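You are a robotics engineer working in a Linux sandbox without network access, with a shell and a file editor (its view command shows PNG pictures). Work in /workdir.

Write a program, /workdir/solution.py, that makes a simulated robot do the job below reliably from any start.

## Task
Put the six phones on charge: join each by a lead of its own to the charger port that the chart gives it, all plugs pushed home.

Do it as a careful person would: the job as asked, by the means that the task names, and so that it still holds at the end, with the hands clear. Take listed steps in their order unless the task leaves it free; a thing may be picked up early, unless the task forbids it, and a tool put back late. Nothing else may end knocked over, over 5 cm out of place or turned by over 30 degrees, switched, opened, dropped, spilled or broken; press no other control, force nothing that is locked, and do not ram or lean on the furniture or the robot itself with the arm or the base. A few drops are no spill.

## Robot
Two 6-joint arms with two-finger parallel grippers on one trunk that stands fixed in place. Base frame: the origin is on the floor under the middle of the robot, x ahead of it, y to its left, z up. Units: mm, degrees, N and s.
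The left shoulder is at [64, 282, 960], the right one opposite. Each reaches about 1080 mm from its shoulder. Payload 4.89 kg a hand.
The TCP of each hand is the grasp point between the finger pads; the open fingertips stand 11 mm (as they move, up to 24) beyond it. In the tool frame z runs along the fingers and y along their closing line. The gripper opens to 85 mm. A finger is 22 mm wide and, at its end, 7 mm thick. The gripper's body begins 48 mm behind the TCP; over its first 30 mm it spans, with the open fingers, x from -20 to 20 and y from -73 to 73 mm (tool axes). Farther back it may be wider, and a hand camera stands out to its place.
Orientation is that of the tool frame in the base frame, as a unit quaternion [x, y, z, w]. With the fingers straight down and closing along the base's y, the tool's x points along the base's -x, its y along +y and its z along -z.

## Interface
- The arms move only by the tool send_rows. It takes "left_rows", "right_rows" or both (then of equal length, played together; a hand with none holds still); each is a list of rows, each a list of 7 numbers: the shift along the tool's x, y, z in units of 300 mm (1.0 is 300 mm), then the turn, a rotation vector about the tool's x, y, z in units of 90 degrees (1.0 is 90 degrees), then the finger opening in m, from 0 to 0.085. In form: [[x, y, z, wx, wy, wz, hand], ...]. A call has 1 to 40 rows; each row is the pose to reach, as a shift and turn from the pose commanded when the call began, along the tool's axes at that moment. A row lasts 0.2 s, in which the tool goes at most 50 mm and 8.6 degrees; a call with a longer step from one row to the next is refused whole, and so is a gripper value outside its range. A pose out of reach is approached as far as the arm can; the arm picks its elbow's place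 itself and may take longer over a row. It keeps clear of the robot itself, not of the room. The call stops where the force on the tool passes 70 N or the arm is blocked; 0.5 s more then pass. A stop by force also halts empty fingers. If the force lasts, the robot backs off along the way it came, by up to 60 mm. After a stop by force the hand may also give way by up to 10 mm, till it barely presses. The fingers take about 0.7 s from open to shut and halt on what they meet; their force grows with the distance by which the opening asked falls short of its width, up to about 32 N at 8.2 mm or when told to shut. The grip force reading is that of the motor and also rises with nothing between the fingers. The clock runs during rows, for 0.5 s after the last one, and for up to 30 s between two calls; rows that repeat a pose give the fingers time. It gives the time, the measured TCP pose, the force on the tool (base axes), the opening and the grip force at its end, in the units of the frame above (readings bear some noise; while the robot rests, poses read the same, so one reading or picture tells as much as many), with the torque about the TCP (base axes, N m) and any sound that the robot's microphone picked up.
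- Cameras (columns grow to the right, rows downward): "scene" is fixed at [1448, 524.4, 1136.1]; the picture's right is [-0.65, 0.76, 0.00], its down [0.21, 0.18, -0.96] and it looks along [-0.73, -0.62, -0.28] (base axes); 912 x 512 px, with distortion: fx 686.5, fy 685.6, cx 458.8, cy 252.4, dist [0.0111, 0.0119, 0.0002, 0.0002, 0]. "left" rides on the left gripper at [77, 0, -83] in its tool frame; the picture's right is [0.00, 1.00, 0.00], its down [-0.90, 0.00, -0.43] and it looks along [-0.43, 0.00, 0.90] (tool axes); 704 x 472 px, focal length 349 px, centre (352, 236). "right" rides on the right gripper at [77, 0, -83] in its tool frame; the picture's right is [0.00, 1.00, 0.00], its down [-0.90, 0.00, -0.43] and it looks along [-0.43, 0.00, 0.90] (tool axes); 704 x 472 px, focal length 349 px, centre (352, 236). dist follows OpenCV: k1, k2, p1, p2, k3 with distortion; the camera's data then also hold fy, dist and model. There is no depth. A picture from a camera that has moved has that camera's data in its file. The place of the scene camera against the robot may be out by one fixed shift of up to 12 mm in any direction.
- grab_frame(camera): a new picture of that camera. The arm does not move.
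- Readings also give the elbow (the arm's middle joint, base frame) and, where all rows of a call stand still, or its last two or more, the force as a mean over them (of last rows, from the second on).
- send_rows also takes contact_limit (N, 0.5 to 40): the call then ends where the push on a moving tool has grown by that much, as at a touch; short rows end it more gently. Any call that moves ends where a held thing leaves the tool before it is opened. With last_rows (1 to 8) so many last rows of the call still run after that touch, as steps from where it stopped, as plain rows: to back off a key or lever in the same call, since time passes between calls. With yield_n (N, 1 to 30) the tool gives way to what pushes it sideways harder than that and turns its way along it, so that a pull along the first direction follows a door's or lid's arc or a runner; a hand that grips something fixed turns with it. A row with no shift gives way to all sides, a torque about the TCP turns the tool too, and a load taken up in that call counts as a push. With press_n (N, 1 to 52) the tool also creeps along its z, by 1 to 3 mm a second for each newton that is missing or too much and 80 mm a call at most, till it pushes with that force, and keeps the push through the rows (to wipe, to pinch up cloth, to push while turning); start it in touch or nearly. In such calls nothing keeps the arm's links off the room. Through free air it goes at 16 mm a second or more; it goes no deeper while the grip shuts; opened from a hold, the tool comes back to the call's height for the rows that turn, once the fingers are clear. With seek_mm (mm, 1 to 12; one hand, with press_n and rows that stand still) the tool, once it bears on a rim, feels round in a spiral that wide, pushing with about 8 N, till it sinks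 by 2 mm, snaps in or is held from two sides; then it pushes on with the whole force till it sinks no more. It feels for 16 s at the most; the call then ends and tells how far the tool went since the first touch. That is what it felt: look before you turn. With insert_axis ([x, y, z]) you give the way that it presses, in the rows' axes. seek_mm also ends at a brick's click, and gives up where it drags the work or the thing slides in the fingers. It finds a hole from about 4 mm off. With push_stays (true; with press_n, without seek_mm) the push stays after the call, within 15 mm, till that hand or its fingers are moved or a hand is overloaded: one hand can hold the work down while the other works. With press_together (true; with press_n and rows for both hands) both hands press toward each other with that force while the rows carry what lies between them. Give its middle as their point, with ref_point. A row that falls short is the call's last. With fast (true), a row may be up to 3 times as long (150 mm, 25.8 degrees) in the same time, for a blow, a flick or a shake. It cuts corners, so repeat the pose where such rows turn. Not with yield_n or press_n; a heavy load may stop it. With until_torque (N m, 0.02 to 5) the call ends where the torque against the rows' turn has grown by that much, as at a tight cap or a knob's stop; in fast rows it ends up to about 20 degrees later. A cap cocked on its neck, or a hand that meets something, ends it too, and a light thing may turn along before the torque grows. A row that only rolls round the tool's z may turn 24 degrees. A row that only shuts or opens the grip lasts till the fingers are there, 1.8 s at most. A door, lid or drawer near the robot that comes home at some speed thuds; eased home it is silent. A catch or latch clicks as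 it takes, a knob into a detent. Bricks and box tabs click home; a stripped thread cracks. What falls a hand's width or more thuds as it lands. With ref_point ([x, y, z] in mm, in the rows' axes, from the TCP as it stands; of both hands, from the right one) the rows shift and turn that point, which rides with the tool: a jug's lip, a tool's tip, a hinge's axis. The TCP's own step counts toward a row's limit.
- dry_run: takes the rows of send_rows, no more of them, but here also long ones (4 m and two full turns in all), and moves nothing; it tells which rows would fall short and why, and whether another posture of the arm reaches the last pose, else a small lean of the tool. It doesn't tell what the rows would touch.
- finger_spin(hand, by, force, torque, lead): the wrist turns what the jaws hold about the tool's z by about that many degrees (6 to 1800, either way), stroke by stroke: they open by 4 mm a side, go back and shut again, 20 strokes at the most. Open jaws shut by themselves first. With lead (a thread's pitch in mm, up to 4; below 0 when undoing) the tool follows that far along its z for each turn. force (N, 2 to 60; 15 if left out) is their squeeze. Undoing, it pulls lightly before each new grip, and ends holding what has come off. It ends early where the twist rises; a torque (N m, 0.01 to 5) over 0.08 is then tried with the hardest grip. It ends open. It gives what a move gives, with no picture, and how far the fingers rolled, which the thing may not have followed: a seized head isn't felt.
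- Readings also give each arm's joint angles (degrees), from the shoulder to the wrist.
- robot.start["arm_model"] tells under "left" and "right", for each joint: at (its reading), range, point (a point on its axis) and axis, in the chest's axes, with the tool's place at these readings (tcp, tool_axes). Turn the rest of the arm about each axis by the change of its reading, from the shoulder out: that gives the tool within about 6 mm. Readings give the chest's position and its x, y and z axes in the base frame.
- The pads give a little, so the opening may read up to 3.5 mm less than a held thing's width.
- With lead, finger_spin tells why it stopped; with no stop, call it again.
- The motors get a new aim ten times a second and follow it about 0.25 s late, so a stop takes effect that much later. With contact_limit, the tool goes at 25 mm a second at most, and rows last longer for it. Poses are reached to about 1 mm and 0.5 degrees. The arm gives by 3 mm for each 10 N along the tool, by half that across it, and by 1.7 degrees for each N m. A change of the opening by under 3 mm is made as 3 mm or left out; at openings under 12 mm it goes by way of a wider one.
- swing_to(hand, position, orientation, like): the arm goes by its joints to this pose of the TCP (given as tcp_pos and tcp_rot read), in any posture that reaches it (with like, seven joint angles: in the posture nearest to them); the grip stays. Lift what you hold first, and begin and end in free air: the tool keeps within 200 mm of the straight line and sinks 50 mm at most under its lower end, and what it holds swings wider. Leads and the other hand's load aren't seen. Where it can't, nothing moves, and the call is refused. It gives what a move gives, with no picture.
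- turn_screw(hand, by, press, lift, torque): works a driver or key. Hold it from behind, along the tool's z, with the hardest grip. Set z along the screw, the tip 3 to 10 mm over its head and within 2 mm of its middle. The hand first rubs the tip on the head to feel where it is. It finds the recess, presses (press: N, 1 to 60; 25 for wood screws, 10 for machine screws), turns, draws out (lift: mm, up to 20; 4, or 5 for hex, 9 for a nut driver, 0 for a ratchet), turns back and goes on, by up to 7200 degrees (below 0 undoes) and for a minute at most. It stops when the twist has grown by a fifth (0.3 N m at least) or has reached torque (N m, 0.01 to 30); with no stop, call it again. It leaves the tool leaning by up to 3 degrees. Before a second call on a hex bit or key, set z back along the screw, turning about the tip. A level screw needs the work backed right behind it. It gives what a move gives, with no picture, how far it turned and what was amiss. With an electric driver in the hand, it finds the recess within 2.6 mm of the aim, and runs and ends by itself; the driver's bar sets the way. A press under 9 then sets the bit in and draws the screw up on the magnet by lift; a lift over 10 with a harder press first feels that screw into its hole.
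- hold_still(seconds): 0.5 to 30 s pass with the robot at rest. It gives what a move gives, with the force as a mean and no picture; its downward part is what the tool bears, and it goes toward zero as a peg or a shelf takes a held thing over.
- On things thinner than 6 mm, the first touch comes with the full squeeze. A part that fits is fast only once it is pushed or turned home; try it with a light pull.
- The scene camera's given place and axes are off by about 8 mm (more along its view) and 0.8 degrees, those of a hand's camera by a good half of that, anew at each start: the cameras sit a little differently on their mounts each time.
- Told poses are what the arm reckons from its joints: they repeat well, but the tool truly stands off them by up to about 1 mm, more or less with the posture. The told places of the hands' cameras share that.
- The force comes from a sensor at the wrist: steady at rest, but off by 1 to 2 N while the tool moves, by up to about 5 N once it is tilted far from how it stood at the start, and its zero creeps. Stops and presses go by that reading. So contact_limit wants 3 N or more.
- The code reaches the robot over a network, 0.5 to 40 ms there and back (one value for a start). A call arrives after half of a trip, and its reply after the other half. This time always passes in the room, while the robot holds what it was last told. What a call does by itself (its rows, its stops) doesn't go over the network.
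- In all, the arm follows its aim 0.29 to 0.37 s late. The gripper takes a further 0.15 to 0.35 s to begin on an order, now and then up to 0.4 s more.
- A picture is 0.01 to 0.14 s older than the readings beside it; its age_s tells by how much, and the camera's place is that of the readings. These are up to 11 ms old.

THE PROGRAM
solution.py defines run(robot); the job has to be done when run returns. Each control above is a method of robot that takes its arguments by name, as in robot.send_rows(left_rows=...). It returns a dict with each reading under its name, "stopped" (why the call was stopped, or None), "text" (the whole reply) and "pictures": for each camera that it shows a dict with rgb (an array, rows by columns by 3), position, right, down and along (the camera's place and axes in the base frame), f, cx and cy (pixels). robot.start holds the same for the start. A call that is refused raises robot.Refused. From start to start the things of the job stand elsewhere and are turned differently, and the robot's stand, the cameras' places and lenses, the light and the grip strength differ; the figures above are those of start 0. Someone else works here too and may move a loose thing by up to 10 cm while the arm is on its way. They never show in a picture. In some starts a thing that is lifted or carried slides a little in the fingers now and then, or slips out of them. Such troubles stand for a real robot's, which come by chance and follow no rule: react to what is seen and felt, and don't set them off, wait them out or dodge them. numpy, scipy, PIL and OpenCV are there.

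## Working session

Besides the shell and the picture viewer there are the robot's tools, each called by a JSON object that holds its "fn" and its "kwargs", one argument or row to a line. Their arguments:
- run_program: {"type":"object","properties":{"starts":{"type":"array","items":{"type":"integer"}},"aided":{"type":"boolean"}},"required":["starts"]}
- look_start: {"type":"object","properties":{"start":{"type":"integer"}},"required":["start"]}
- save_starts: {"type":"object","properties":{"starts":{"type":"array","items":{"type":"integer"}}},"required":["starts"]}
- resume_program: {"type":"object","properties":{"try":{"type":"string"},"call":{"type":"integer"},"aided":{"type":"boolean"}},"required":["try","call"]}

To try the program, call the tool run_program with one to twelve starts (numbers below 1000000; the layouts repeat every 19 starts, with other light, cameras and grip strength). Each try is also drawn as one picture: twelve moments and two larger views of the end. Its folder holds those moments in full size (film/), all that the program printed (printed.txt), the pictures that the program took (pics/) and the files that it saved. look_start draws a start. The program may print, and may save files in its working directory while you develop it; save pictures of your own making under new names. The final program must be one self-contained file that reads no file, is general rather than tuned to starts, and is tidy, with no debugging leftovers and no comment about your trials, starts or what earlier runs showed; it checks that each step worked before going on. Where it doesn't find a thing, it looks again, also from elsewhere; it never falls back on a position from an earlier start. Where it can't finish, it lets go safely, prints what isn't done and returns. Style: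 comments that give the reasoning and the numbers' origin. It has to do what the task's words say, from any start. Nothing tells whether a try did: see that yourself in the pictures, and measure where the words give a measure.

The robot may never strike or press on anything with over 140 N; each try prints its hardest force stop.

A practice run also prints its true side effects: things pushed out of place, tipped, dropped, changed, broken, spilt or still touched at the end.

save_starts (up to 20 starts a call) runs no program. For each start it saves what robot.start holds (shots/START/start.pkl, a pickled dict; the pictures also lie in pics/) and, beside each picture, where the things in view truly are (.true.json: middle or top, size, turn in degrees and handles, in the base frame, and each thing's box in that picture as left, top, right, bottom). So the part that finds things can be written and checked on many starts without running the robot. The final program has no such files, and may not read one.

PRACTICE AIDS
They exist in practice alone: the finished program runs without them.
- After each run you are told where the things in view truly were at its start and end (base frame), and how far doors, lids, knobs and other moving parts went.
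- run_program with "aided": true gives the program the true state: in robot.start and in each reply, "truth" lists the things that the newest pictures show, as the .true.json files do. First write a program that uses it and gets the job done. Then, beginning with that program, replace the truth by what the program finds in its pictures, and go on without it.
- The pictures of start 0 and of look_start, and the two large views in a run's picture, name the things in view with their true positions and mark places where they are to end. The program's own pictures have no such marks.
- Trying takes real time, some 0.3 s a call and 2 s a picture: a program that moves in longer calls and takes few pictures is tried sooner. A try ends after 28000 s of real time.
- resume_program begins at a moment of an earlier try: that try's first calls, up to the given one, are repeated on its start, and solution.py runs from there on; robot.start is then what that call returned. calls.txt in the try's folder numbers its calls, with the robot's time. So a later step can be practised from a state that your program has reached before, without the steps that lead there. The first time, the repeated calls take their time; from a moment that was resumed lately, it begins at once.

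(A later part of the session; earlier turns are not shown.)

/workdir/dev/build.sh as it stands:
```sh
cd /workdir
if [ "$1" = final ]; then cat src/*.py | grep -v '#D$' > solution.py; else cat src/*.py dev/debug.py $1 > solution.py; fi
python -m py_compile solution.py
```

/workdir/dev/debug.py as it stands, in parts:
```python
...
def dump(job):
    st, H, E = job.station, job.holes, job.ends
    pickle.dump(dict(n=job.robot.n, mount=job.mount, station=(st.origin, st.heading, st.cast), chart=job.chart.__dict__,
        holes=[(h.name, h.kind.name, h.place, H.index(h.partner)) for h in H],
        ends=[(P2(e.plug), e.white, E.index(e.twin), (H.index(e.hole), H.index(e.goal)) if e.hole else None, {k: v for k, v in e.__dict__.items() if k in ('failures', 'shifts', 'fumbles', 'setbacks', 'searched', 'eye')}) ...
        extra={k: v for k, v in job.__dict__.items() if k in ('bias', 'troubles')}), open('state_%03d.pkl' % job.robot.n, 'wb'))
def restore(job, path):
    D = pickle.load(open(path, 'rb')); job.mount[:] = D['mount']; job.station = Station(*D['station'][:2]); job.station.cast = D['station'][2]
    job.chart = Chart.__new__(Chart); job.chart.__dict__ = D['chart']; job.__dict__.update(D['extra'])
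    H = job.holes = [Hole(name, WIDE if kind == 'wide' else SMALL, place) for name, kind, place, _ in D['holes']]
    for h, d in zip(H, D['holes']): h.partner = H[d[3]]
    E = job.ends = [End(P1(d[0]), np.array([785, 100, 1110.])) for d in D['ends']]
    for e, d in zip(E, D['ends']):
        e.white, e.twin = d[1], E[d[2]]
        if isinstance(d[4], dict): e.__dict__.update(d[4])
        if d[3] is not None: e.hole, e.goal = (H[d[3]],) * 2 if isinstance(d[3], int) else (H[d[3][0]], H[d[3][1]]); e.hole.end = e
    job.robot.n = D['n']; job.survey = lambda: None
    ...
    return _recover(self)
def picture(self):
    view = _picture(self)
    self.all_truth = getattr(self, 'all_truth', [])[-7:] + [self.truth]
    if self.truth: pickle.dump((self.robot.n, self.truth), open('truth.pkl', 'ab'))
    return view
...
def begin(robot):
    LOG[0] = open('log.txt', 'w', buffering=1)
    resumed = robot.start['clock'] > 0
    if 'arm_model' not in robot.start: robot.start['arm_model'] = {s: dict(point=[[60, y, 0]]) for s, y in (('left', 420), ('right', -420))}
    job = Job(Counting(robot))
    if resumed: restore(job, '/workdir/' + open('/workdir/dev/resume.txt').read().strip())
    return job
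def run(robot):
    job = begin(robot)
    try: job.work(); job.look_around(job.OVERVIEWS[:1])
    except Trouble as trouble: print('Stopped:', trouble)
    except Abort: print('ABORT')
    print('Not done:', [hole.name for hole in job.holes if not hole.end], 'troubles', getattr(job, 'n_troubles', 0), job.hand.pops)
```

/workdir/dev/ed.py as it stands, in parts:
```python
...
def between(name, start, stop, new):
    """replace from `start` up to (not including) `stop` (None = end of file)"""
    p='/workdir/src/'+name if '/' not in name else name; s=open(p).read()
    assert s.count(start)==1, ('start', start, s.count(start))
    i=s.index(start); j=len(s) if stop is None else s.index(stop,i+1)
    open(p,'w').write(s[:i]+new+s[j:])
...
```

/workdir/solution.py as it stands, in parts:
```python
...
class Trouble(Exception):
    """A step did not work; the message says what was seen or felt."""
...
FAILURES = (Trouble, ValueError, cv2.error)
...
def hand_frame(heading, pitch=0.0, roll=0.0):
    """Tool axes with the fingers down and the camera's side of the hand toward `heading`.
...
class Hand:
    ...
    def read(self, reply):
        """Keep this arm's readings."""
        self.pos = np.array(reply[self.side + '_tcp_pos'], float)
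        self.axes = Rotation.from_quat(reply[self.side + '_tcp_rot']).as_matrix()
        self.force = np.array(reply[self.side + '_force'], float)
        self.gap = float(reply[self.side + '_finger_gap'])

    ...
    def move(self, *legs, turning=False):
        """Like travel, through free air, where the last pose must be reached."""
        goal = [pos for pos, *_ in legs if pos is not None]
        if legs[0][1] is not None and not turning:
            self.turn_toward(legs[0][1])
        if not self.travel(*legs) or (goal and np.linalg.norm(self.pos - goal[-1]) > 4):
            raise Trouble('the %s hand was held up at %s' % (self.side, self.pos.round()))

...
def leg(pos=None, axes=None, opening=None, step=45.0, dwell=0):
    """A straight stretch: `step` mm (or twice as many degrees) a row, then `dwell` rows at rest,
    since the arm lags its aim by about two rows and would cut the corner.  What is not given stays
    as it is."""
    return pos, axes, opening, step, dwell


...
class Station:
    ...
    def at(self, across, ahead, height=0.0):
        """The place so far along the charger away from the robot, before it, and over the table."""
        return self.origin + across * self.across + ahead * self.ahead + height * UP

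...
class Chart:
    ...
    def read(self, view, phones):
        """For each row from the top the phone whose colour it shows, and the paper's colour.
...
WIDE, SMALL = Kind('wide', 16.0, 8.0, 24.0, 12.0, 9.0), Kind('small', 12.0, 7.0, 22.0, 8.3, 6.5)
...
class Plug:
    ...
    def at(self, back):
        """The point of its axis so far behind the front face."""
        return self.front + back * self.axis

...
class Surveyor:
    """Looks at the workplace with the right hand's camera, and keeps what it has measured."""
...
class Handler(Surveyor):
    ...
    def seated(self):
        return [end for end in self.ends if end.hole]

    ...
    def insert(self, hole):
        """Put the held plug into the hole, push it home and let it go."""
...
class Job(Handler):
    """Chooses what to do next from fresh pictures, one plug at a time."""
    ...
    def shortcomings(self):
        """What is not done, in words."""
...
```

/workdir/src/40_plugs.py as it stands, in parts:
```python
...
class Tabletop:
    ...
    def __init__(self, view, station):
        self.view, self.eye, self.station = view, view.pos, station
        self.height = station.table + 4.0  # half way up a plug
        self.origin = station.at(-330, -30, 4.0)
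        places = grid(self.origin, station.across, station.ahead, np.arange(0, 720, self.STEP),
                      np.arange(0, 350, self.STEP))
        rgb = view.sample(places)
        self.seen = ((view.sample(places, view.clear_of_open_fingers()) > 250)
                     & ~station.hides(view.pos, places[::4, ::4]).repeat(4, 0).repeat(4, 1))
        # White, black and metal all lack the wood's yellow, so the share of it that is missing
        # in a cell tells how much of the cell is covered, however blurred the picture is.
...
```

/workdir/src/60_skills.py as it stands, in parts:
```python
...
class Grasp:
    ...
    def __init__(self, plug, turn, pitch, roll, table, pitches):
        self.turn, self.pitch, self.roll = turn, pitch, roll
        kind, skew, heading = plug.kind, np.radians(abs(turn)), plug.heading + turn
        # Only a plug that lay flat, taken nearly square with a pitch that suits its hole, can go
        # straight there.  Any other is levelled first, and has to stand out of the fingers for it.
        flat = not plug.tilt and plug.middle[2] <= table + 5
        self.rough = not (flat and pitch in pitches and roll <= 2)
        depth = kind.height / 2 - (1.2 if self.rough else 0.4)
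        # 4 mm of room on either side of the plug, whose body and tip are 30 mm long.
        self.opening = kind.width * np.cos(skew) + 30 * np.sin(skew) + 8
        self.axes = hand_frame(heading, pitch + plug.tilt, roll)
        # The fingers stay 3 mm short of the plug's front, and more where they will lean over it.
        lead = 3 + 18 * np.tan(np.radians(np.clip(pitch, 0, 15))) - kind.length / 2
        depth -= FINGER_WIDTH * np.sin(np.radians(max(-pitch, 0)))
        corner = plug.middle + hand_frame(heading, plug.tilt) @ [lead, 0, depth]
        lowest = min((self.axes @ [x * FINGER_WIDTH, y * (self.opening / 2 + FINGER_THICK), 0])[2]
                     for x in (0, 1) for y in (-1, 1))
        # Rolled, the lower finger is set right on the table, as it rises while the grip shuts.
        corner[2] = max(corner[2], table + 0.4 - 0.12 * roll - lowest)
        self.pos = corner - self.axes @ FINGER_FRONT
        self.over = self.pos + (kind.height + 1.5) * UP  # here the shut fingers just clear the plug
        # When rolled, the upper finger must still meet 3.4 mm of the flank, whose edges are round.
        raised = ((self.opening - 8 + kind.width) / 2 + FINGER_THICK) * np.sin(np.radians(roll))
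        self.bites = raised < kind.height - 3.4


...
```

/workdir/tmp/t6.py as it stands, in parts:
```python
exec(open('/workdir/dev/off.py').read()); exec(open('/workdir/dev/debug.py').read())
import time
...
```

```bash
            short = shift * min(22 / np.linalg.norm(shift), 1)
            return self.slide(end, short, 0, tops, nearer + 1.5)
''')
sub(K, '''            seat = hole.place - hand_frame(station.heading, pitch) @ [-14 - 0.3 * pitch, 0, 21]
''', '''            # This is where `Grasp` leaves a plug's front in the tool's axes.
            seat = hole.place - hand_frame(station.heading, pitch) @ [-14 - 0.3 * pitch, 0, 21]
''')
between(K, '''        for pitch, across in sorted(choices''', '''            axes = hand_frame(station.heading, pitch)
            # It turns''', '''        def detour(choice):
            """Best is a small turn of the plug, near its hole and a hand's half width off cables."""
            pitch, across = choice
            return (8 * abs(pitch - hold.pitch / 2) + abs(across - self.across(hole.place))
                    + 4 * max(38 - room(across), 0))

        for pitch, across in sorted(choices, key=detour):
''')
sub(K, '''a small turn of the plug, near its hole and a hand's half width off cables."""''', '''a small turn of the plug, near its hole and well clear of cables."""''')
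sub(K, '''    def depth_in(self, hole):
''', '''    def depth_in(self, hole):
        """How far the held plug's tip has got beyond the hole's rim."""
''')
between(K, '''            turn = Rotation.from_rotvec(nose''', '''                snapped = self.press(22''', '''            turn = Rotation.from_rotvec(nose * pitch * axes[:, 1] + roll * station.ahead,
                                        degrees=True)
            to, to_axes = hole.place + turn.apply(pos - hole.place), turn.as_matrix() @ axes
            if self.reaches(to, to_axes):
                # The push is kept up while the hand turns about the hole.
                slack = hand.aim + hand.aim_axes @ front - (to + to_axes @ front)
                to = to + (slack @ station.ahead) * station.ahead
''')
sub(K, '''        hand, station = self.hand, self.station
        pos, axes, nose''', '''        hand, station, front = self.hand, self.station, self.hold.front
        pos, axes, nose''')
between(K, '''        entry = sorted((before''', '''        self.check_hold()
        self.peek()''', '''        entries = [before + offset * station.across + 3 * station.ahead
                   for offset in self.sidesteps(hole, hold.end)]
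        entry = sorted(entries, key=lambda place: not self.fits(
            place, axes, hole.kind.width + 4, self.seated()))[attempt]
        log('insert', hole.name, seat, self.bias, entry - before)  #D
        hand.move(self.above(entry, axes), leg(entry + 20 * UP, hand.leaned(entry, axes), step=20))
        clear = hand.travel(leg(entry, step=5, dwell=1), leg(before, axes, step=5, dwell=1),
                            contact_limit=6)
''')
sub(K, '''                hand.move(leg(before + 1.6 * (offset[0] * station.across + offset[1] * UP), axes, dwell=1))
''', '''                aside = 1.6 * (offset[0] * station.across + offset[1] * UP)
                hand.move(leg(before + aside, axes, dwell=1))
''')
between(K, '''        # An opening's funnel takes''', '''                snapped = ((deepest''', '''        depths, snapped = {}, False
        for offset in POKES if clear else ():
            snapped, deepest = poke(offset), max(depths, key=depths.get)
            # A poke that goes 1.2 mm deeper than another has found the opening, and jammed in it.
            if not snapped and depths[deepest] > min(depths.values()) + 1.2:
''')
sub(K, '''            if snapped or depths[offset] < -5:
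''', '''            # One that ends 5 mm short has met something else.
            if snapped or depths[offset] < -5:
''')
sub(K, '''        hole.misses += 1
''', '''        hole.doubtful = hole.kind is SMALL
''')
sub(K, '''        """Note that an end has left its hole.  Its cable would lay it some way before the charger."""
''', '''        """Note that an end has left its hole.  Its cable would lay it before the charger."""
''')
between(K, '''            asides = [offset * station.across''', '''            hand.grip(grasp.opening)
        else:''', '''            asides = [offset * station.across for offset in self.sidesteps(end.hole, end)]
            asides = [aside for aside in asides
                      if self.reaches(grasp.over + aside + 35 * UP, grasp.axes) or not aside.any()]
            # A grasp that fails is followed by one from another side.
            aside = asides[end.fumbles % len(asides)]
            end.fumbles += 1
            self.come_over(end, grasp.over + UP, grasp.axes, aside)
''')
sub(K, '''            raise Trouble('the fingers closed to %.1f mm on the plug in %s' % (hand.gap, end.hole.name))
''', '''            raise Trouble('the plug in %s is not square between the fingers' % end.hole.name)
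''')
sub(K, '''        flat and on top.  It hangs 400 mm under the hand, and lands 55 mm ahead of it.
''', '''        flat and on top.  It hangs 400 mm under the hand, and lands 55 mm ahead of it and 10 aside.
''')

# ---- job
between(J, '''    OVERVIEWS = np.array''', '''    # The order of the leads''', '''    OVERVIEWS = np.array([(-10, 95, 290, 0, 10, 0), (-180, 90, 260, 0, 10, 20),
                          (80, 70, 250, 0, 10, 8)])
''')
sub(J, '''    SEQUENCE = (3, 4, 5, 2, 1, 0)
''', '''    SEQUENCE = (3, 4, 5, 2, 1, 0)
    # With the slides, the job takes some 20 steps; it is given up after many times as much.
    MOST_STEPS, MOST_TROUBLES = 150, 40
''')
sub(J, '''        if sum(plug.score > 0.62 for plug in sources) < len(self.holes) - len(self.seated()):
            overlay = Overlay([top] + [Tabletop(view, self.station) for view in self.look_around(stands[1:])])
''', '''        # If not all the loose plugs are plain to see, the other stands look under the cables.
        if sum(plug.score > 0.62 for plug in sources) < len(self.holes) - len(self.seated()):
            others = [Tabletop(view, self.station) for view in self.look_around(stands[1:])]
            overlay = Overlay([top] + others)
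''')
sub(J, '''        that grows less likely with each close look that does not find it.
''', '''        that grows less likely with each close look that does not find it.  A far move costs 1,
        and so does a wrong colour or a score as poor as that of mere cables.
''')
sub(J, '''                costs[row, column] = (1 - np.exp(-distance / 25) + distance / 900 + 0.8 * tried
                                      + abs(wrapped(plug.heading - end.plug.heading)) / 900
                                      + 3 * max(0.62 - plug.score, 0) + 0.9 * (plug.white != end.white)
                                      + 0.3 * (plug.kind is not end.kind))
''', '''                costs[row, column] = (
                    1 - np.exp(-distance / 25) + distance / 900 + 0.8 * tried
                    + abs(wrapped(plug.heading - end.plug.heading)) / 900
                    + 3 * max(0.62 - plug.score, 0) + 0.9 * (plug.white != end.white)
                    + 0.3 * (plug.kind is not end.kind))
''')
sub(J, '''            if likely[row, column] > 2.35''', '''            # Two sure plugs count 1.95, so the rest has to come from the cable or their nearness.
            if likely[row, column] > 2.35''')
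sub(J, '''        """Which of these places a plug in that port would put out of the fingers' reach, give or
        take the margins."""
''', '''        """Which of these places a plug in that port would put out of the fingers' reach, give or
        take the margins.  That is its own width and length, and a finger's room around it."""
''')
sub(J, '''        room = np.array([25, 25, 12, 12])[:, None]
        return (apart[:, 1:].min(1) < np.minimum(room, apart[:, 0] - 1)).any(0) | (apart[:2, -1].min(0) < 23)
''', '''        # The body needs room for a finger beside it, the cable only half as much.
        room = np.minimum(np.array([25, 25, 12, 12])[:, None], apart[:, 0] - 1)
        return (apart[:, 1:].min(1) < room).any(0) | (apart[:2, -1].min(0) < 23)
''')
between(J, '''    def better_place(''', '''        # Some reach is kept in hand''', '''    def slide_costs(self, end, top, places, port, claims):
        """What it costs to bring an end to each of these places, in mm of way; 1000 rules it out."""
        station, plug = self.station, end.plug
        clutter = np.where(top.on_table > 0, top.cover, 1).astype(np.float32)
        cv2.line(clutter, *top.cells(plug.at(np.array([[-8], [55]]))).round().astype(int).tolist(),
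                 0, int(22 / top.STEP))
        clutter = cv2.blur(clutter, (int(40 / top.STEP), int(36 / top.STEP)))
        distances = np.linalg.norm((places - plug.middle)[:, :2], axis=1)
        costs = distances + 200 * top.read(clutter, places[None])[0]
        # A plug that keeps springing back is slid farther each time.
        costs += 1000 * (distances < 15 + 10 * np.clip(end.shifts - 2, 0, 4))
        # Close to the charger, the cables from the phones hang in the hand's way.
        costs += np.maximum(55 - station.local(places)[:, 1], 0)
        # Pushed back along its own cable, a plug tends to swing round or to spring back.
        costs += np.maximum((places - plug.middle) @ direction(plug.heading), 0)
        for hole in self.holes:
            if hole is port or hole.kind is WIDE and hole.end:
                costs += 1000 * self.before_port(hole, places, 9, 9)
            if hole.kind is WIDE and hole.end:
                # The way there must not cross a seated plug, and had better not cross its cable.
                here, there = ((station.local(where) - station.local(hole.place)).T
                               for where in (plug.middle, places))
                share = abs(here[0]) / (abs(here[0] - there[0]) + 1e-6)
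                crossing = here[1] + share * (there[1] - here[1])
                costs += (here[0] * there[0] < 0) * np.where(crossing < 65, 1000, 40)
        if np.linalg.norm(plug.middle - end.twin.plug.middle) < 90:
            costs += 100 * self.wrong_side(end, places)
        for other in self.loose():
            if other is not end:
                claimed = any(other is claimant for claimant, _ in claims)
                costs += (1000 if claimed else 90) * self.in_the_way(plug, places, other.plug)
        return costs

    def better_place(self, end, top, pitches, port=None, claims=(), slack=0.0):
        """The plug as it would lie at the nearest place where it can be taken with ease.

        It keeps clear of `port`, and of the ways that other plugs claim for themselves.  With
        `slack` it may still lie so far out of reach.
        """
        station, plug = self.station, end.plug
        places = grid(station.at(0, 0, end.kind.height / 2), station.across, station.ahead,
                      np.arange(-215, 230, 5), np.arange(36, 190, 5)).reshape(-1, 3)
''')
sub(J, '''each of these places, in mm of way; 1000 rules it out."""''', '''each of the places, in mm of way; 1000 rules one out."""''')
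sub(J, '''        off_square = wrapped(plug.heading - station.heading)
        turn = ''', '''        # On the way it is turned toward the charger, by 50 degrees at most.
        off_square = wrapped(plug.heading - station.heading)
        turn = ''')
sub(J, '''np.argsort(costs):
            laid''', '''np.argsort(self.slide_costs(end, top, places, port, claims)):
            laid''')
between(J, '''        in_the_way = [other for other in self.loose()''', '''        self.subject = end
        end.shifts, end.fumbles''', '''        blockers = [other for other in self.loose() if all(other is not one for one, _ in claims)
                    and other.shifts < 5 and other.failures < 3
                    and self.in_the_way(end.plug, goal.middle[None], other.plug)[0]]
        if blockers and len(claims) < 4:
            other = min(blockers, key=lambda one: np.linalg.norm(one.plug.middle - end.plug.middle))
            return self.shift(other, top, None, [0], port, claims)
''')
sub(J, '''        """Slide a plug toward a better place, or else first a plug that lies in its way there."""
''', '''        """Slide a plug toward a better place, or else first a plug that lies in its way there.

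        `close` holds the pictures of `look_at`, if they have just been taken.
        """
''')
sub(J, '''        shift, turn = (goal.middle - end.plug.middle) * [1, 1, 0], wrapped(goal.heading - end.plug.heading)
''', '''        shift = (goal.middle - end.plug.middle) * [1, 1, 0]
        turn = wrapped(goal.heading - end.plug.heading)
''')
between(J, '''    def stand_in(self''', '''    def choose(self)''', '''    def easy_holes(self, hole):
        """The holes of the same kind that an upright hand reaches, the nearest to its partner first."""
        return sorted((other for other in self.holes
                       if other.kind is hole.kind and self.pitches_for(other)),
                      key=lambda other: np.linalg.norm(other.place - hole.partner.place))

    def stand_in(self, end, hole):
        """The hole that an end goes into first, on its way to this one; None if it finds no room.

        An upright hand has to reach it.  And the cable from a port must not come to lie along its
        lead's small plug, so in that case the wide plug waits in the next port.
        """
        spares = [other for other in self.easy_holes(hole) if not other.end]
        if hole not in spares:
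            return spares[0] if spares else None
        twin = end.twin.plug.middle
        if end.kind is SMALL or end.twin.hole or not self.before_port(hole, twin, 9, np.inf):
            return hole
        side = np.sign(self.across(end.plug.middle) - self.across(twin))
        return next((other for other in spares
                     if np.linalg.norm(other.place - hole.place) < 1.5 * PORT_PITCH
                     and side * (self.across(other.place) - self.across(twin)) > 30), hole)

''')
sub(J, '''"""The holes of the same kind that an upright hand reaches, the nearest to its partner first."""''', '''"""The like holes that an upright hand reaches, the nearest to this one's partner first."""''')
sub(J, '''        # A plug stays in its stand-in until the far leads are done, as its loop would be in the way.
''', '''        # A plug stays in its stand-in until the far leads are done, or its loop would be in the way.
''')
sub(J, '''until the far leads are done, or its loop would be in the way.''', '''until the far leads are done, as its loop would hinder them.''')
sub(J, '''        return min(moves, key=lambda move: move[0] + 0.4''', '''        # An end that keeps failing lets the others go first, which may free it.
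        return min(moves, key=lambda move: move[0] + 0.4''')
sub(J, '''        return (self.overreach(wide.plug) > max(self.overreach(small.plug), 0)
                or cornered(small, filled + [self.stand_in(wide, port) or port]) and not cornered(wide, filled))
''', '''        if self.overreach(wide.plug) > max(self.overreach(small.plug), 0):
            return True
        return (cornered(small, filled + [self.stand_in(wide, port) or port])
                and not cornered(wide, filled))
''')
between(J, '''    def inspect(self):''', '''    def evict(self''', '''    def inspect(self):
        """Look at the seated plugs from close by, and suspect the one that stands most askew.

        A plug that is fast has 2 degrees of play sideways and 4 up and down; one that was levered
        out of its seat, which makes no sound, stands 6 degrees askew or more.  The bounds lie
        between these, with more room for the tilt, which shows poorly from above.
        """
        heading, worst = self.station.heading, 1.0
        views = self.look_around([(across, -25, 150, 0, 0, 0) for across in range(-230, 200, 70)])
        for end in self.seated():
            place = end.hole.place
            views.sort(key=lambda view: abs(self.across(view.pos) - self.across(place)))
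            plug = as_seated(Plug(end.kind, place, heading, end.white, 1.0), views[:3])
            skew = np.hypot(wrapped(plug.heading - heading) / 3.6, plug.tilt / 11)
            # The flanks of a black plug in deep shade still score 0.4; under half that, it is gone.
            amiss = skew if plug.score > 0.2 else 1.5
            log('inspect', end.hole.name, plug, '%.2f' % amiss, [(t['yaw'], t['tilt']) for t in self.truths(end.hole.place + 7 * self.station.ahead)])  #D
            end.askew = amiss > 1
            if amiss > worst and end.doubts < 2:
                worst, self.suspects = amiss, [end]
                end.plug = Plug(end.kind, end.plug.front, plug.heading, end.white, 1.0)
        for end in self.suspects:
            end.doubts += 1
        return not self.suspects

    def resting_place(self, end, top):
        """How a plug that is in the fingers had best be laid on the table."""
        if not end.twin.hole:
            return self.better_place(end, top, [0])
        return end.plug.moved(self.open_spot(end, top) - end.plug.middle,
                              self.station.heading - end.plug.heading)

''')
between(J, '''        clutter = cv2.blur(np.where(top.on_table > 0, top.cover, 1).astype(np.float32), (int(70''', '''    def set_free(''', '''        clutter = cv2.blur(top.clutter(), (int(70 / top.STEP),) * 2)
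        # The twin goes back into its hole, and from 250 mm on it would drag this end along.
        apart = np.linalg.norm(places - end.twin.hole.place, axis=1)
        reach = np.linalg.norm((places - self.hand.shoulder)[:, :2], axis=1)
        costs = (1500 * top.read(clutter, places[None])[0] + 40 * self.dice.random(len(places))
                 + 0.5 * apart + 6 * np.maximum(apart - 250, 0) + 80 * self.wrong_side(end, places)
                 + 1000 * (reach > UPRIGHT_REACH - 20))
        return places[costs.argmin()]

''')
sub(J, '''        clutter = np.where(top.on_table > 0, top.cover, 1).astype(np.float32)
''', '''        # What covers a hand's room around a place counts, except for the plug itself.
        clutter = top.clutter()
''')
sub(P, '''    def without(self, plugs):''', '''    def clutter(self):
        """A map of where there is no bare table."""
        return np.where(self.on_table > 0, self.cover, 1).astype(np.float32)

    def without(self, plugs):''')
sub(J, '''            if end.setbacks >= 4 and other.kind is WIDE and self.before_port(other.hole, end.plug.middle):
''', '''            if (end.setbacks >= 4 and other.kind is WIDE
                    and self.before_port(other.hole, end.plug.middle)):
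''')
between(J, '''        self.subject = None
        top = self.overview()''', None, '''        self.subject = None
        for socket in self.holes:
            if socket.doubtful and not socket.end:
                self.measure_again(socket)
        top = self.overview()
        end, hole = self.choose()
        self.subject = end
        if end.hole:
            self.draw_out(end)
            return self.insert(end.goal)
        if not end.twin.hole:
            # A leaning hand needs room, so a far plug is slid in before its own lead stands there.
            if self.overreach(end.plug) > 65 and end.shifts < 4 and end.failures < 3:
                return self.shift(end, top, None, [0], slack=30)
            if self.small_goes_first(end, hole):
                end, hole = end.twin, hole.partner
        self.subject = end
        log('=====', end.plug, 'for', hole.name)  #D
        if not self.set_free(end, top):
            self.bring(end, hole, top)

    def bring(self, end, hole, top):
        """Put a loose end into its hole or a stand-in, or else do what has to come before that."""
        target = self.stand_in(end, hole)
        if not target:
            return self.evict(self.easy_holes(hole)[0].end, top)
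        pitches = self.pitches_for(target)
        # A loose plug right before the port would end up under the one that goes in there.
        for other in self.loose():
            if (hole.kind is WIDE and other is not end and other.shifts < 3 and other.failures < 3
                    and self.before_port(target, other.plug.middle)):
                return self.shift(other, top, None, [0], target)
        close = self.look_at(end)
        plan = functools.partial(self.plan_grasp, end.plug, pitches,
                                 [other for other in self.ends if other is not end])
        # An odd grasp is only risked once several slides have not helped.
        grasp = plan(PLAIN) or plan(PLAIN, shove=True) or end.shifts >= 4 and plan(np.inf)
        if end.fumbles >= 2 or not grasp:
            return self.shift(end, top, close, pitches)
        aside, back, risk = self.way_in(end, grasp.over, grasp.axes, close, grasp)
        if end.shifts < 2 and (risk > 1.3 or self.hemmed(end.plug, close)):
            log('  hemmed')  #D
            return self.shift(end, top, close, pitches)
        end.fumbles += 1
        self.take(end, grasp, aside, back)
        end.goal = hole
        self.insert(target)

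    def recover(self):
        """After a trouble: put away a plug that is still held, and lift the hand."""
        hand, hold = self.hand, self.hold
        end = hold and hold.end
        if end and not end.hole:
            below = np.append(self.held_front()[:2], self.station.table + end.kind.height / 2)
            if hold.source and hold.source is not end.goal:
                # It is safest back in its stand-in.  Once off its diagonal, it rolls till square.
                self.rise()
                hand.travel(leg(dwell=8))
                if abs(hand.gap - end.kind.width) <= 0.5:
                    hold.roll = 0
                with contextlib.suppress(*FAILURES):
                    self.check_hold()
                    return self.insert(hold.source)
            if hand.gap > 5:
                for place in (lambda: self.resting_place(end, self.top), lambda: end.plug):
                    with contextlib.suppress(*FAILURES):
                        return self.put_down(place())
            # It has slipped out, and lies somewhere below.
            end.plug = end.plug.moved(below - end.plug.front)
        self.let_go()

    def undone(self):
        """The ports that are not yet joined to their phones."""
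        return [hole for hole in self.holes
                if hole.kind is WIDE and not (hole.end and hole.end.twin.hole is hole.partner)]

    def work(self):
        """Go on until all is done and has been checked, or troubles will not cease."""
        self.survey()
        log('pitches', [(hole.name, self.pitches_for(hole)) for hole in self.holes])  #D
        for _ in range(self.MOST_STEPS):
            try:
                if not (self.undone() or self.suspects or self.hand.pops) and self.inspect():
                    return
                self.step()
            except FAILURES as failure:
                log('TROUBLE', failure if isinstance(failure, Trouble) else traceback.format_exc())  #D
                self.troubles += 1
                if self.subject:
                    self.subject.failures += 1
                    self.subject.setbacks += 1
                self.recover()
                if self.troubles > self.MOST_TROUBLES:
                    raise
        raise Trouble('the leads do not come right')

    def withdraw(self):
        """Put away whatever is held, and take the hand well clear of the work."""
        if self.station:
            self.recover()
            self.hand.move(leg(self.station.at(*self.OVERVIEWS[0, :3]),
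                               hand_frame(self.station.heading)))

    def shortcomings(self):
        """What is not done, in words."""
        if not self.holes:
            return ['no phone is put on charge']
        return ([f'{port.name} is not joined to {port.partner.name}' for port in self.undone()]
                + [f'the plug in {end.hole.name} may not be pushed home' for end in self.seated()
                   if end.askew or end in self.suspects])


def run(robot):
    job = Job(robot)
    for stage in (job.work, job.withdraw):
        try:
            stage()
        except FAILURES as failure:
            print('Stopped:', failure)
    missing = job.shortcomings()
    print('Not done: ' + '; '.join(missing) if missing else 'All six phones are on charge.')
''')
sub(B, 'import sys, time, pickle  #D', 'import sys, time, pickle, traceback  #D')
E
python tmp/e3.py; sh dev/build.sh final; awk 'length>100{print NR": "$0}' solution.py; python dev/astdiff.py tmp/final_v10.py solution.py | sed -n '/raise last/,$p' | cut -c1-200
```

```text
+        raise last
+POKES = ((0, 0), (-3, 0), (1, 0), (-1, 0), (0, 1), (0, -1), (1, 1), (-1, 1), (1, -1), (-1, -1))
-        self.failures = self.shifts = 0
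+        self.hint = None
+        self.searched = []
+        self.shifts = 0
+        self.fumbles = 0
-        self.fumbles = 0
-        self.hint = None
+        self.failures = 0
+        self.askew = False
-        self.searched = []
-        self.rough = bool(plug.tilt or plug.middle[2] > table + 5 or pitch not in pitches or (roll > 2))
+        flat = not plug.tilt and plug.middle[2] <= table + 5
+        self.rough = not (flat and pitch in pitches and (roll <= 2))
-        return lift <= 0 or hand.travel(leg(hand.pos + min(lift, 10) * UP, step=5), leg(hand.pos + lift * (UP - lean * across), step=30), **options)
+        legs = (leg(hand.pos + min(lift, 10) * UP, step=5), leg(hand.pos + lift * (UP - lean * across), step=30))
+        return lift <= 0 or hand.travel(*legs, **options)
+            aim = rough.middle + aside * direction(heading + 90)
-                pos = rough.middle + aside * direction(heading + 90) - (112 + 1.5 * roll) * axes[:, 2]
-                if self.hand.forearm(pos, axes) is not None:
+                pos = aim - (112 + 1.5 * roll) * axes[:, 2]
+                if self.hand.forearm(pos, axes):
-            return np.square(choice) @ [1, 0.5, 4] + 3 * abs(turn) * roll + 200 * (pitch not in pitches) + 100 * (roll > 6) + PLAIN * (pitch < -5 or roll > 8)
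+            return np.square(choice) @ [1, 0.5, 4] + 3 * abs(turn) * roll + 100 * (roll > 6) + 200 * (pitch not in pitches) + PLAIN * (pitch < -5 or roll > 8)
-        places = np.array([grid(over + axes @ [0, 0, FINGER_LENGTH] + height * UP, sideways, backward, across[0], along[:, 0]) for height in heights])
+        tips = over + axes @ [0, 0, FINGER_LENGTH]
+        places = np.array([grid(tips + height * UP, sideways, backward, across[0], along[:, 0]) for height in heights])
-            risk = crossed(high, row & (abs(across - aside) < 9)) + abs(aside) / 150 + abs(back) / 100 + 0.7 * crossed(level, row & (abs(across - aside / 2) < abs(aside) / 2 + 9)) + 0.2 * (back < 0) 
+            landing, swept = (abs(across - aside) < 9, abs(across - aside / 2) < abs(aside) / 2 + 9)
+            total = crossed(high, row & landing) + 0.7 * crossed(level, row & swept) + abs(aside) / 150 + abs(back) / 100 + 0.2 * (back < 0) + 0.2 * self.whim(end)
-                risk += crossed(low, row & (abs(abs(across) - grasp.opening / 2 - FINGER_THICK / 2) < 4))
-            return risk
+                under_fingers = abs(abs(across) - grasp.opening / 2 - FINGER_THICK / 2) < 4
+                total += crossed(low, row & under_fingers)
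+            return total
-        places = [grid(foot, direction(plug.heading + turn), direction(plug.heading), plug.kind.width / 2 + np.arange(2, 5.1, 0.5), np.arange(2, plug.kind.length + 1)) for turn in (-90, 90)]
+        outward = plug.kind.width / 2 + np.arange(2, 5.1, 0.5)
-        return any((np.minimum(top.read(others, top.as_seen(flank)), slanted.read(slanted.cover, slanted.as_seen(flank))).max(1).mean() > 0.65 for flank in places))
+        for turn in (-90, 90):
+            flank = grid(foot, direction(plug.heading + turn), direction(plug.heading), outward, np.arange(2, plug.kind.length + 1))
+            both = np.minimum(top.read(others, top.as_seen(flank)), slanted.read(slanted.cover, slanted.as_seen(flank)))
+            if both.max(1).mean() > 0.65:
+                return True
+        return False
-            if not hand.travel(leg(np.append(grasp.pos[:2], hand.aim[2]), step=4, dwell=1), contact_limit=5):
+            along = leg(np.append(grasp.pos[:2], hand.aim[2]), step=4, dwell=1)
+            if not hand.travel(along, contact_limit=5):
-        front = hand.axes.T @ (plug.middle - hand.pos) * [1, 0, 1] - kind.length / 2 * plug_axis(grasp.pitch)
+        middle = hand.axes.T @ (plug.middle - hand.pos) * [1, 0, 1]
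+        front = middle - kind.length / 2 * plug_axis(grasp.pitch)
-        hand.travel(self.above(pos, axes), leg(pos + 20 * UP, hand.leaned(pos + 20 * UP, axes), step=25, dwell=1))
+        near = pos + 20 * UP
+        hand.travel(self.above(pos, axes), leg(near, hand.leaned(near, axes), step=25, dwell=1))
-            rolls = np.sign(roll) * np.arange(6, abs(roll), 3)
-            last_roll = next((less for less in rolls if self.reaches(*pose(1, less - 2 * np.sign(roll)))), roll)
+            last_roll = next((less for less in np.sign(roll) * np.arange(6, abs(roll), 3) if self.reaches(*pose(1, less - 2 * np.sign(roll)))), roll)
+
+        def possible(choice):
+            return all((self.fits(pos - sink, axes, 0, self.seated()) for pos, axes in stroke(*choice)))
-        choices = itertools.product((0, -7), range(-180, 180, 5), range(36, lean + 1)) if nearer else itertools.product((0, 8, 16), range(-180, 180, 15), range(-lean, lean + 1, 3))
-        choice = next((choice for choice in sorted(choices, key=oddness) if all((self.fits(pos - sink, axes, 0, self.seated()) for pos, axes in stroke(*choice)))), None)
+        if nearer:
+            choices = itertools.product((0, -7), range(-180, 180, 5), range(36, lean + 1))
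+        else:
+            choices = itertools.product((0, 8, 16), range(-180, 180, 15), range(-lean, lean + 1, 3))
+        choice = next(filter(possible, sorted(choices, key=oddness)), None)
-            return self.slide(end, shift * min(22 / np.linalg.norm(shift), 1), 0, tops, nearer + 1.5)
+            short = shift * min(22 / np.linalg.norm(shift), 1)
+            return self.slide(end, short, 0, tops, nearer + 1.5)
-        for pitch, across in sorted(choices, key=lambda choice: 8 * abs(choice[0] - hold.pitch / 2) + abs(choice[1] - self.across(hole.place)) + 4 * max(38 - room(choice[1]), 0)):
+
+        def detour(choice):
+            pitch, across = choice
+            return 8 * abs(pitch - hold.pitch / 2) + abs(across - self.across(hole.place)) + 4 * max(38 - room(across), 0)
+        for pitch, across in sorted(choices, key=detour):
-        hand, station = (self.hand, self.station)
+        hand, station, front = (self.hand, self.station, self.hold.front)
-                slack = hand.aim + hand.aim_axes @ self.hold.front - (to + to_axes @ self.hold.front)
+                slack = hand.aim + hand.aim_axes @ front - (to + to_axes @ front)
-        entry = sorted((before + offset * station.across + 3 * station.ahead for offset in self.sidesteps(hole, hold.end)), key=lambda place: not self.fits(place, axes, hole.kind.width + 4, self.seat
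+        entries = [before + offset * station.across + 3 * station.ahead for offset in self.sidesteps(hole, hold.end)]
+        entry = sorted(entries, key=lambda place: not self.fits(place, axes, hole.kind.width + 4, self.seated()))[attempt]
-                hand.move(leg(before + 1.6 * (offset[0] * station.across + offset[1] * UP), axes, dwell=1))
+                aside = 1.6 * (offset[0] * station.across + offset[1] * UP)
+                hand.move(leg(before + aside, axes, dwell=1))
-        for offset in [(0, 0), (-3, 0), (1, 0), (-1, 0), (0, 1), (0, -1), (1, 1), (-1, 1), (1, -1), (-1, -1)] * clear:
+        for offset in POKES if clear else ():
-        hole.misses += 1
+        hole.doubtful = hole.kind is SMALL
-            asides = [offset * station.across for offset in self.sidesteps(end.hole, end) if self.reaches(grasp.over + offset * station.across + 35 * UP, grasp.axes) or not offset]
+            asides = [offset * station.across for offset in self.sidesteps(end.hole, end)]
+            asides = [aside for aside in asides if self.reaches(grasp.over + aside + 35 * UP, grasp.axes) or not aside.any()]
+            aside = asides[end.fumbles % len(asides)]
-            self.come_over(end, grasp.over + UP, grasp.axes, asides[(end.fumbles - 1) % len(asides)])
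+            self.come_over(end, grasp.over + UP, grasp.axes, aside)
-            raise Trouble('the fingers closed to %.1f mm on the plug in %s' % (hand.gap, end.hole.name))
+            raise Trouble('the plug in %s is not square between the fingers' % end.hole.name)
+    MOST_STEPS, MOST_TROUBLES = (150, 40)
-            overlay = Overlay([top] + [Tabletop(view, self.station) for view in self.look_around(stands[1:])])
+            others = [Tabletop(view, self.station) for view in self.look_around(stands[1:])]
+            overlay = Overlay([top] + others)
-        room = np.array([25, 25, 12, 12])[:, None]
-        return (apart[:, 1:].min(1) < np.minimum(room, apart[:, 0] - 1)).any(0) | (apart[:2, -1].min(0) < 23)
+        room = np.minimum(np.array([25, 25, 12, 12])[:, None], apart[:, 0] - 1)
+        return (apart[:, 1:].min(1) < room).any(0) | (apart[:2, -1].min(0) < 23)
-    def better_place(self, end, top, pitches, port=None, claims=(), slack=0.0):
+    def slide_costs(self, end, top, places, port, claims):
-        places = grid(station.at(0, 0, end.kind.height / 2), station.across, station.ahead, np.arange(-215, 230, 5), np.arange(36, 190, 5)).reshape(-1, 3)
-        clutter = np.where(top.on_table > 0, top.cover, 1).astype(np.float32)
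+        clutter = top.clutter()
-                here, there = (station.local(where) - station.local(hole.place) for where in (plug.middle, places))
-                crossing = here[1] + (there[:, 1] - here[1]) * abs(here[0]) / (abs(here[0] - there[:, 0]) + 1e-06)
-                costs += (here[0] * there[:, 0] < 0) * np.where(crossing < 65, 1000, 40)
-        costs += 100 * self.wrong_side(end, places) * (np.linalg.norm(plug.middle - end.twin.plug.middle) < 90)
+                here, there = ((station.local(where) - station.local(hole.place)).T for where in (plug.middle, places))
+                share = abs(here[0]) / (abs(here[0] - there[0]) + 1e-06)
+                crossing = here[1] + share * (there[1] - here[1])
+                costs += (here[0] * there[0] < 0) * np.where(crossing < 65, 1000, 40)
+        if np.linalg.norm(plug.middle - end.twin.plug.middle) < 90:
+            costs += 100 * self.wrong_side(end, places)
+        return costs
+
+    def better_place(self, end, top, pitches, port=None, claims=(), slack=0.0):
+        station, plug = (self.station, end.plug)
+        places = grid(station.at(0, 0, end.kind.height / 2), station.across, station.ahead, np.arange(-215, 230, 5), np.arange(36, 190, 5)).reshape(-1, 3)
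-        for index in np.argsort(costs):
+        for index in np.argsort(self.slide_costs(end, top, places, port, claims)):
-        in_the_way = [other for other in self.loose() if all((other is not one for one, _ in claims)) and other.shifts < 5 and (other.failures < 3) and self.in_the_way(end.plug, goal.middle[None], ot
-        if in_the_way and len(claims) < 4:
-            other = min(in_the_way, key=lambda other: np.linalg.norm(other.plug.middle - end.plug.middle))
+        blockers = [other for other in self.loose() if all((other is not one for one, _ in claims)) and other.shifts < 5 and (other.failures < 3) and self.in_the_way(end.plug, goal.middle[None], othe
+        if blockers and len(claims) < 4:
+            other = min(blockers, key=lambda one: np.linalg.norm(one.plug.middle - end.plug.middle))
-        shift, turn = ((goal.middle - end.plug.middle) * [1, 1, 0], wrapped(goal.heading - end.plug.heading))
+        shift = (goal.middle - end.plug.middle) * [1, 1, 0]
+        turn = wrapped(goal.heading - end.plug.heading)
+    def easy_holes(self, hole):
+        return sorted((other for other in self.holes if other.kind is hole.kind and self.pitches_for(other)), key=lambda other: np.linalg.norm(other.place - hole.partner.place))
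+
-        spares = [other for other in self.holes if other.kind is hole.kind and (not other.end) and self.pitches_for(other)]
+        spares = [other for other in self.easy_holes(hole) if not other.end]
-            return min(spares, key=lambda other: np.linalg.norm(other.place - hole.partner.place), default=None)
-        if end.kind is SMALL or end.twin.hole:
+            return spares[0] if spares else None
+        twin = end.twin.plug.middle
+        if end.kind is SMALL or end.twin.hole or (not self.before_port(hole, twin, 9, np.inf)):
-        side = np.sign(self.across(end.plug.middle) - self.across(end.twin.plug.middle))
-        spares = [other for other in spares if np.linalg.norm(other.place - hole.place) < 1.5 * PORT_PITCH and side * (self.across(other.place) - self.across(end.twin.plug.middle)) > 30]
-        in_line = self.before_port(hole, end.twin.plug.middle, 9, np.inf)
-        return spares[0] if in_line and spares else hole
+        side = np.sign(self.across(end.plug.middle) - self.across(twin))
+        return next((other for other in spares if np.linalg.norm(other.place - hole.place) < 1.5 * PORT_PITCH and side * (self.across(other.place) - self.across(twin)) > 30), hole)
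-        return self.overreach(wide.plug) > max(self.overreach(small.plug), 0) or (cornered(small, filled + [self.stand_in(wide, port) or port]) and (not cornered(wide, filled)))
+        if self.overreach(wide.plug) > max(self.overreach(small.plug), 0):
+            return True
+        return cornered(small, filled + [self.stand_in(wide, port) or port]) and (not cornered(wide, filled))
+        heading, worst = (self.station.heading, 1.0)
-        worst = 1.0
-            nearest = sorted(views, key=lambda view: abs(self.across(view.pos) - self.across(end.hole.place)))
-            plug = as_seated(Plug(end.kind, end.hole.place, self.station.heading, end.white, 1.0), nearest[:3])
-            skew = np.hypot(wrapped(plug.heading - self.station.heading) / 3.6, plug.tilt / 11)
+            place = end.hole.place
+            views.sort(key=lambda view: abs(self.across(view.pos) - self.across(place)))
+            plug = as_seated(Plug(end.kind, place, heading, end.white, 1.0), views[:3])
+            skew = np.hypot(wrapped(plug.heading - heading) / 3.6, plug.tilt / 11)
+            end.askew = amiss > 1
-        clutter = cv2.blur(np.where(top.on_table > 0, top.cover, 1).astype(np.float32), (int(70 / top.STEP),) * 2)
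+        clutter = cv2.blur(top.clutter(), (int(70 / top.STEP),) * 2)
-        costs = 1500 * top.read(clutter, places[None])[0] + 40 * self.dice.random(len(places)) + 0.5 * apart + 6 * np.maximum(apart - 250, 0) + 80 * self.wrong_side(end, places)
-        costs += 1000 * (np.linalg.norm((places - self.hand.shoulder)[:, :2], axis=1) > UPRIGHT_REACH - 20)
+        reach = np.linalg.norm((places - self.hand.shoulder)[:, :2], axis=1)
+        costs = 1500 * top.read(clutter, places[None])[0] + 40 * self.dice.random(len(places)) + 0.5 * apart + 6 * np.maximum(apart - 250, 0) + 80 * self.wrong_side(end, places) + 1000 * (reach > UPR
+        for socket in self.holes:
+            if socket.doubtful and (not socket.end):
+                self.measure_again(socket)
-        if self.set_free(end, top):
-            return
-        if hole.misses and hole.kind is SMALL:
-            self.measure_again(hole)
-            hole.misses = 0
+        if not self.set_free(end, top):
+            self.bring(end, hole, top)
+
+    def bring(self, end, hole, top):
-            return self.evict(min((other for other in self.seated() if other.kind is hole.kind and self.pitches_for(other.hole)), key=lambda other: np.linalg.norm(other.hole.place - hole.partner.plac
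+            return self.evict(self.easy_holes(hole)[0].end, top)
-                hold.roll *= abs(hand.gap - end.kind.width) > 0.5
-                with contextlib.suppress(Trouble):
+                if abs(hand.gap - end.kind.width) <= 0.5:
+                    hold.roll = 0
+                with contextlib.suppress(*FAILURES):
-                    with contextlib.suppress(Trouble):
+                    with contextlib.suppress(*FAILURES):
-        for _ in range(150):
+        for _ in range(self.MOST_STEPS):
-                if self.troubles > 40 or (not (self.undone() or self.suspects or self.hand.pops) and self.inspect()):
+                if not (self.undone() or self.suspects or self.hand.pops) and self.inspect():
-            except Trouble as trouble:
+            except FAILURES as failure:
+                if self.troubles > self.MOST_TROUBLES:
+                    raise
+        raise Trouble('the leads do not come right')
+
+    def withdraw(self):
+        if self.station:
+            self.recover()
+            self.hand.move(leg(self.station.at(*self.OVERVIEWS[0, :3]), hand_frame(self.station.heading)))
+
+    def shortcomings(self):
+        if not self.holes:
+            return ['no phone is put on charge']
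+        return [f'{port.name} is not joined to {port.partner.name}' for port in self.undone()] + [f'the plug in {end.hole.name} may not be pushed home' for end in self.seated() if end.askew or end in
-    try:
-        job.work()
-        job.look_around(job.OVERVIEWS[:1])
-    except Trouble as trouble:
-        print('Stopped:', trouble)
-    print('Not done:', [hole.name for hole in job.undone()])
+    for stage in (job.work, job.withdraw):
+        try:
+            stage()
+        except FAILURES as failure:
+            print('Stopped:', failure)
+    missing = job.shortcomings()
+    print('Not done: ' + '; '.join(missing) if missing else 'All six phones are on charge.')
```

```bash
cd /workdir; cat > tmp/e4.py <<'E'
import sys; sys.path.insert(0,'/workdir/dev'); from ed import *
sub(J, '''            self.hand.move(leg(self.station.at(*self.OVERVIEWS[0, :3]),
                               hand_frame(self.station.heading)))
''', '''            self.hand.move(leg(self.station.at(0, -25, 250), hand_frame(self.station.heading), 85))
''')
D='/workdir/dev/debug.py'
sub(D, "holes=[(h.name, h.kind.name, h.place, H.index(h.partner)) for h in H],", "holes=[(h.name, h.kind.name, h.place, H.index(h.partner)) for h in H], contrasts=[h.contrast for h in H],")
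sub(D, "    for h, d in zip(H, D['holes']): h.partner = H[d[3]]\n", "    for h, d, c in zip(H, D['holes'], D.get('contrasts', [0.3] * 12)): h.partner, h.contrast = H[d[3]], c\n")
between(D, "def run(robot):", None, '''def run(robot):
    job = begin(robot)
    for stage in (job.work, job.withdraw):
        try: stage()
        except FAILURES as trouble: print('Stopped:', trouble)
        except Abort: print('ABORT')
    job.picture()
    print('Not done:', job.shortcomings(), 'troubles', job.troubles, job.hand.pops)
''')
E
python tmp/e4.py
cat > dev/x11.py <<'E'

# force the rare paths: survey retries, measuring sockets again, with and without cables about
_feel, _n = Surveyor.feel_height, [0]
def feel(self):
    _feel(self); _n[0] += 1
    if _n[0] < 3: raise Trouble('forced')
Surveyor.feel_height = feel
_step2 = Job.step
def step2(self):
    k = len(self.seated())
    if k in (0, 4, 7, 9) and getattr(self, 'last_k', None) != k:
        self.last_k = k
        for h in self.holes:
            h.doubtful = h.kind is SMALL and not h.end
    return _step2(self)
Job.step = step2
E
sh dev/build.sh dev/x11.py; python - <<'E'
import ast,re
src=open('/workdir/solution.py').read()
E
sh dev/build.sh final; python - <<'E'
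import ast,collections,re
src=open('/workdir/solution.py').read(); t=ast.parse(src)
words=collections.Counter(re.findall(r'[A-Za-z_]\w*', src))
for n in ast.walk(t):
    if isinstance(n,(ast.FunctionDef,ast.ClassDef)) and words[n.name]<2: print('unused def', n.name)
    if isinstance(n,ast.FunctionDef):
        used={m.id for m in ast.walk(n) if isinstance(m,ast.Name) and isinstance(m.ctx,ast.Load)}
        st={m.id for m in ast.walk(n) if isinstance(m,ast.Name) and isinstance(m.ctx,ast.Store)}|{a.arg for a in n.args.args}
        u=st-used-{'_','self'}
        if u: print(n.name,'unused',u)
        if not ast.get_docstring(n) and n.name!='__init__': print('   no doc', n.name)
for n in t.body:
    if isinstance(n,ast.Assign):
        for m in ast.walk(n.targets[0]):
            if isinstance(m,ast.Name) and words[m.id]<2: print('unused const', m.id)
attrs=collections.Counter((m.attr,type(m.ctx).__name__) for m in ast.walk(t) if isinstance(m,ast.Attribute))
print([a for a,c in attrs if c=='Store' and (a,'Load') not in attrs])
E
grep -n 'log(\|peek\|truth\|sys\.\|pickle' solution.py | grep -v 'np.log('; sh dev/build.sh dev/x11.py
```

```text
   no doc run
   no doc pos
   no doc axes
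   no doc sight_lines
   no doc table
   no doc middle
   no doc cable_end
   no doc picture
   no doc seated
   no doc loose
   no doc oddness
   no doc possible
   no doc possible
   no doc drawn_back
   no doc cornered
   no doc pose
['view', 'turn']
```

```bash
cd /workdir; cat > tmp/e5.py <<'E'
import sys; sys.path.insert(0,'/workdir/dev'); from ed import *
sub(P, "        self.view, self.eye, self.station = view, view.pos, station\n", "        self.eye, self.station = view.pos, station\n")
sub(K, "        self.turn, self.pitch, self.roll = turn, pitch, roll\n", "        self.pitch, self.roll = pitch, roll\n        self.turn = turn  #D\n")
sub(V, "    def picture(self):\n", '    def picture(self):\n        """A picture from where the hand is."""\n')
sub(J, "def run(robot):\n", 'def run(robot):\n    """Do the job, take the hand away in any case, and tell how it has ended."""\n')
E
python tmp/e5.py; grep -n '\.view\b' src/*.py dev/debug.py; sh dev/build.sh dev/x11.py
```

```text
(no output)
```

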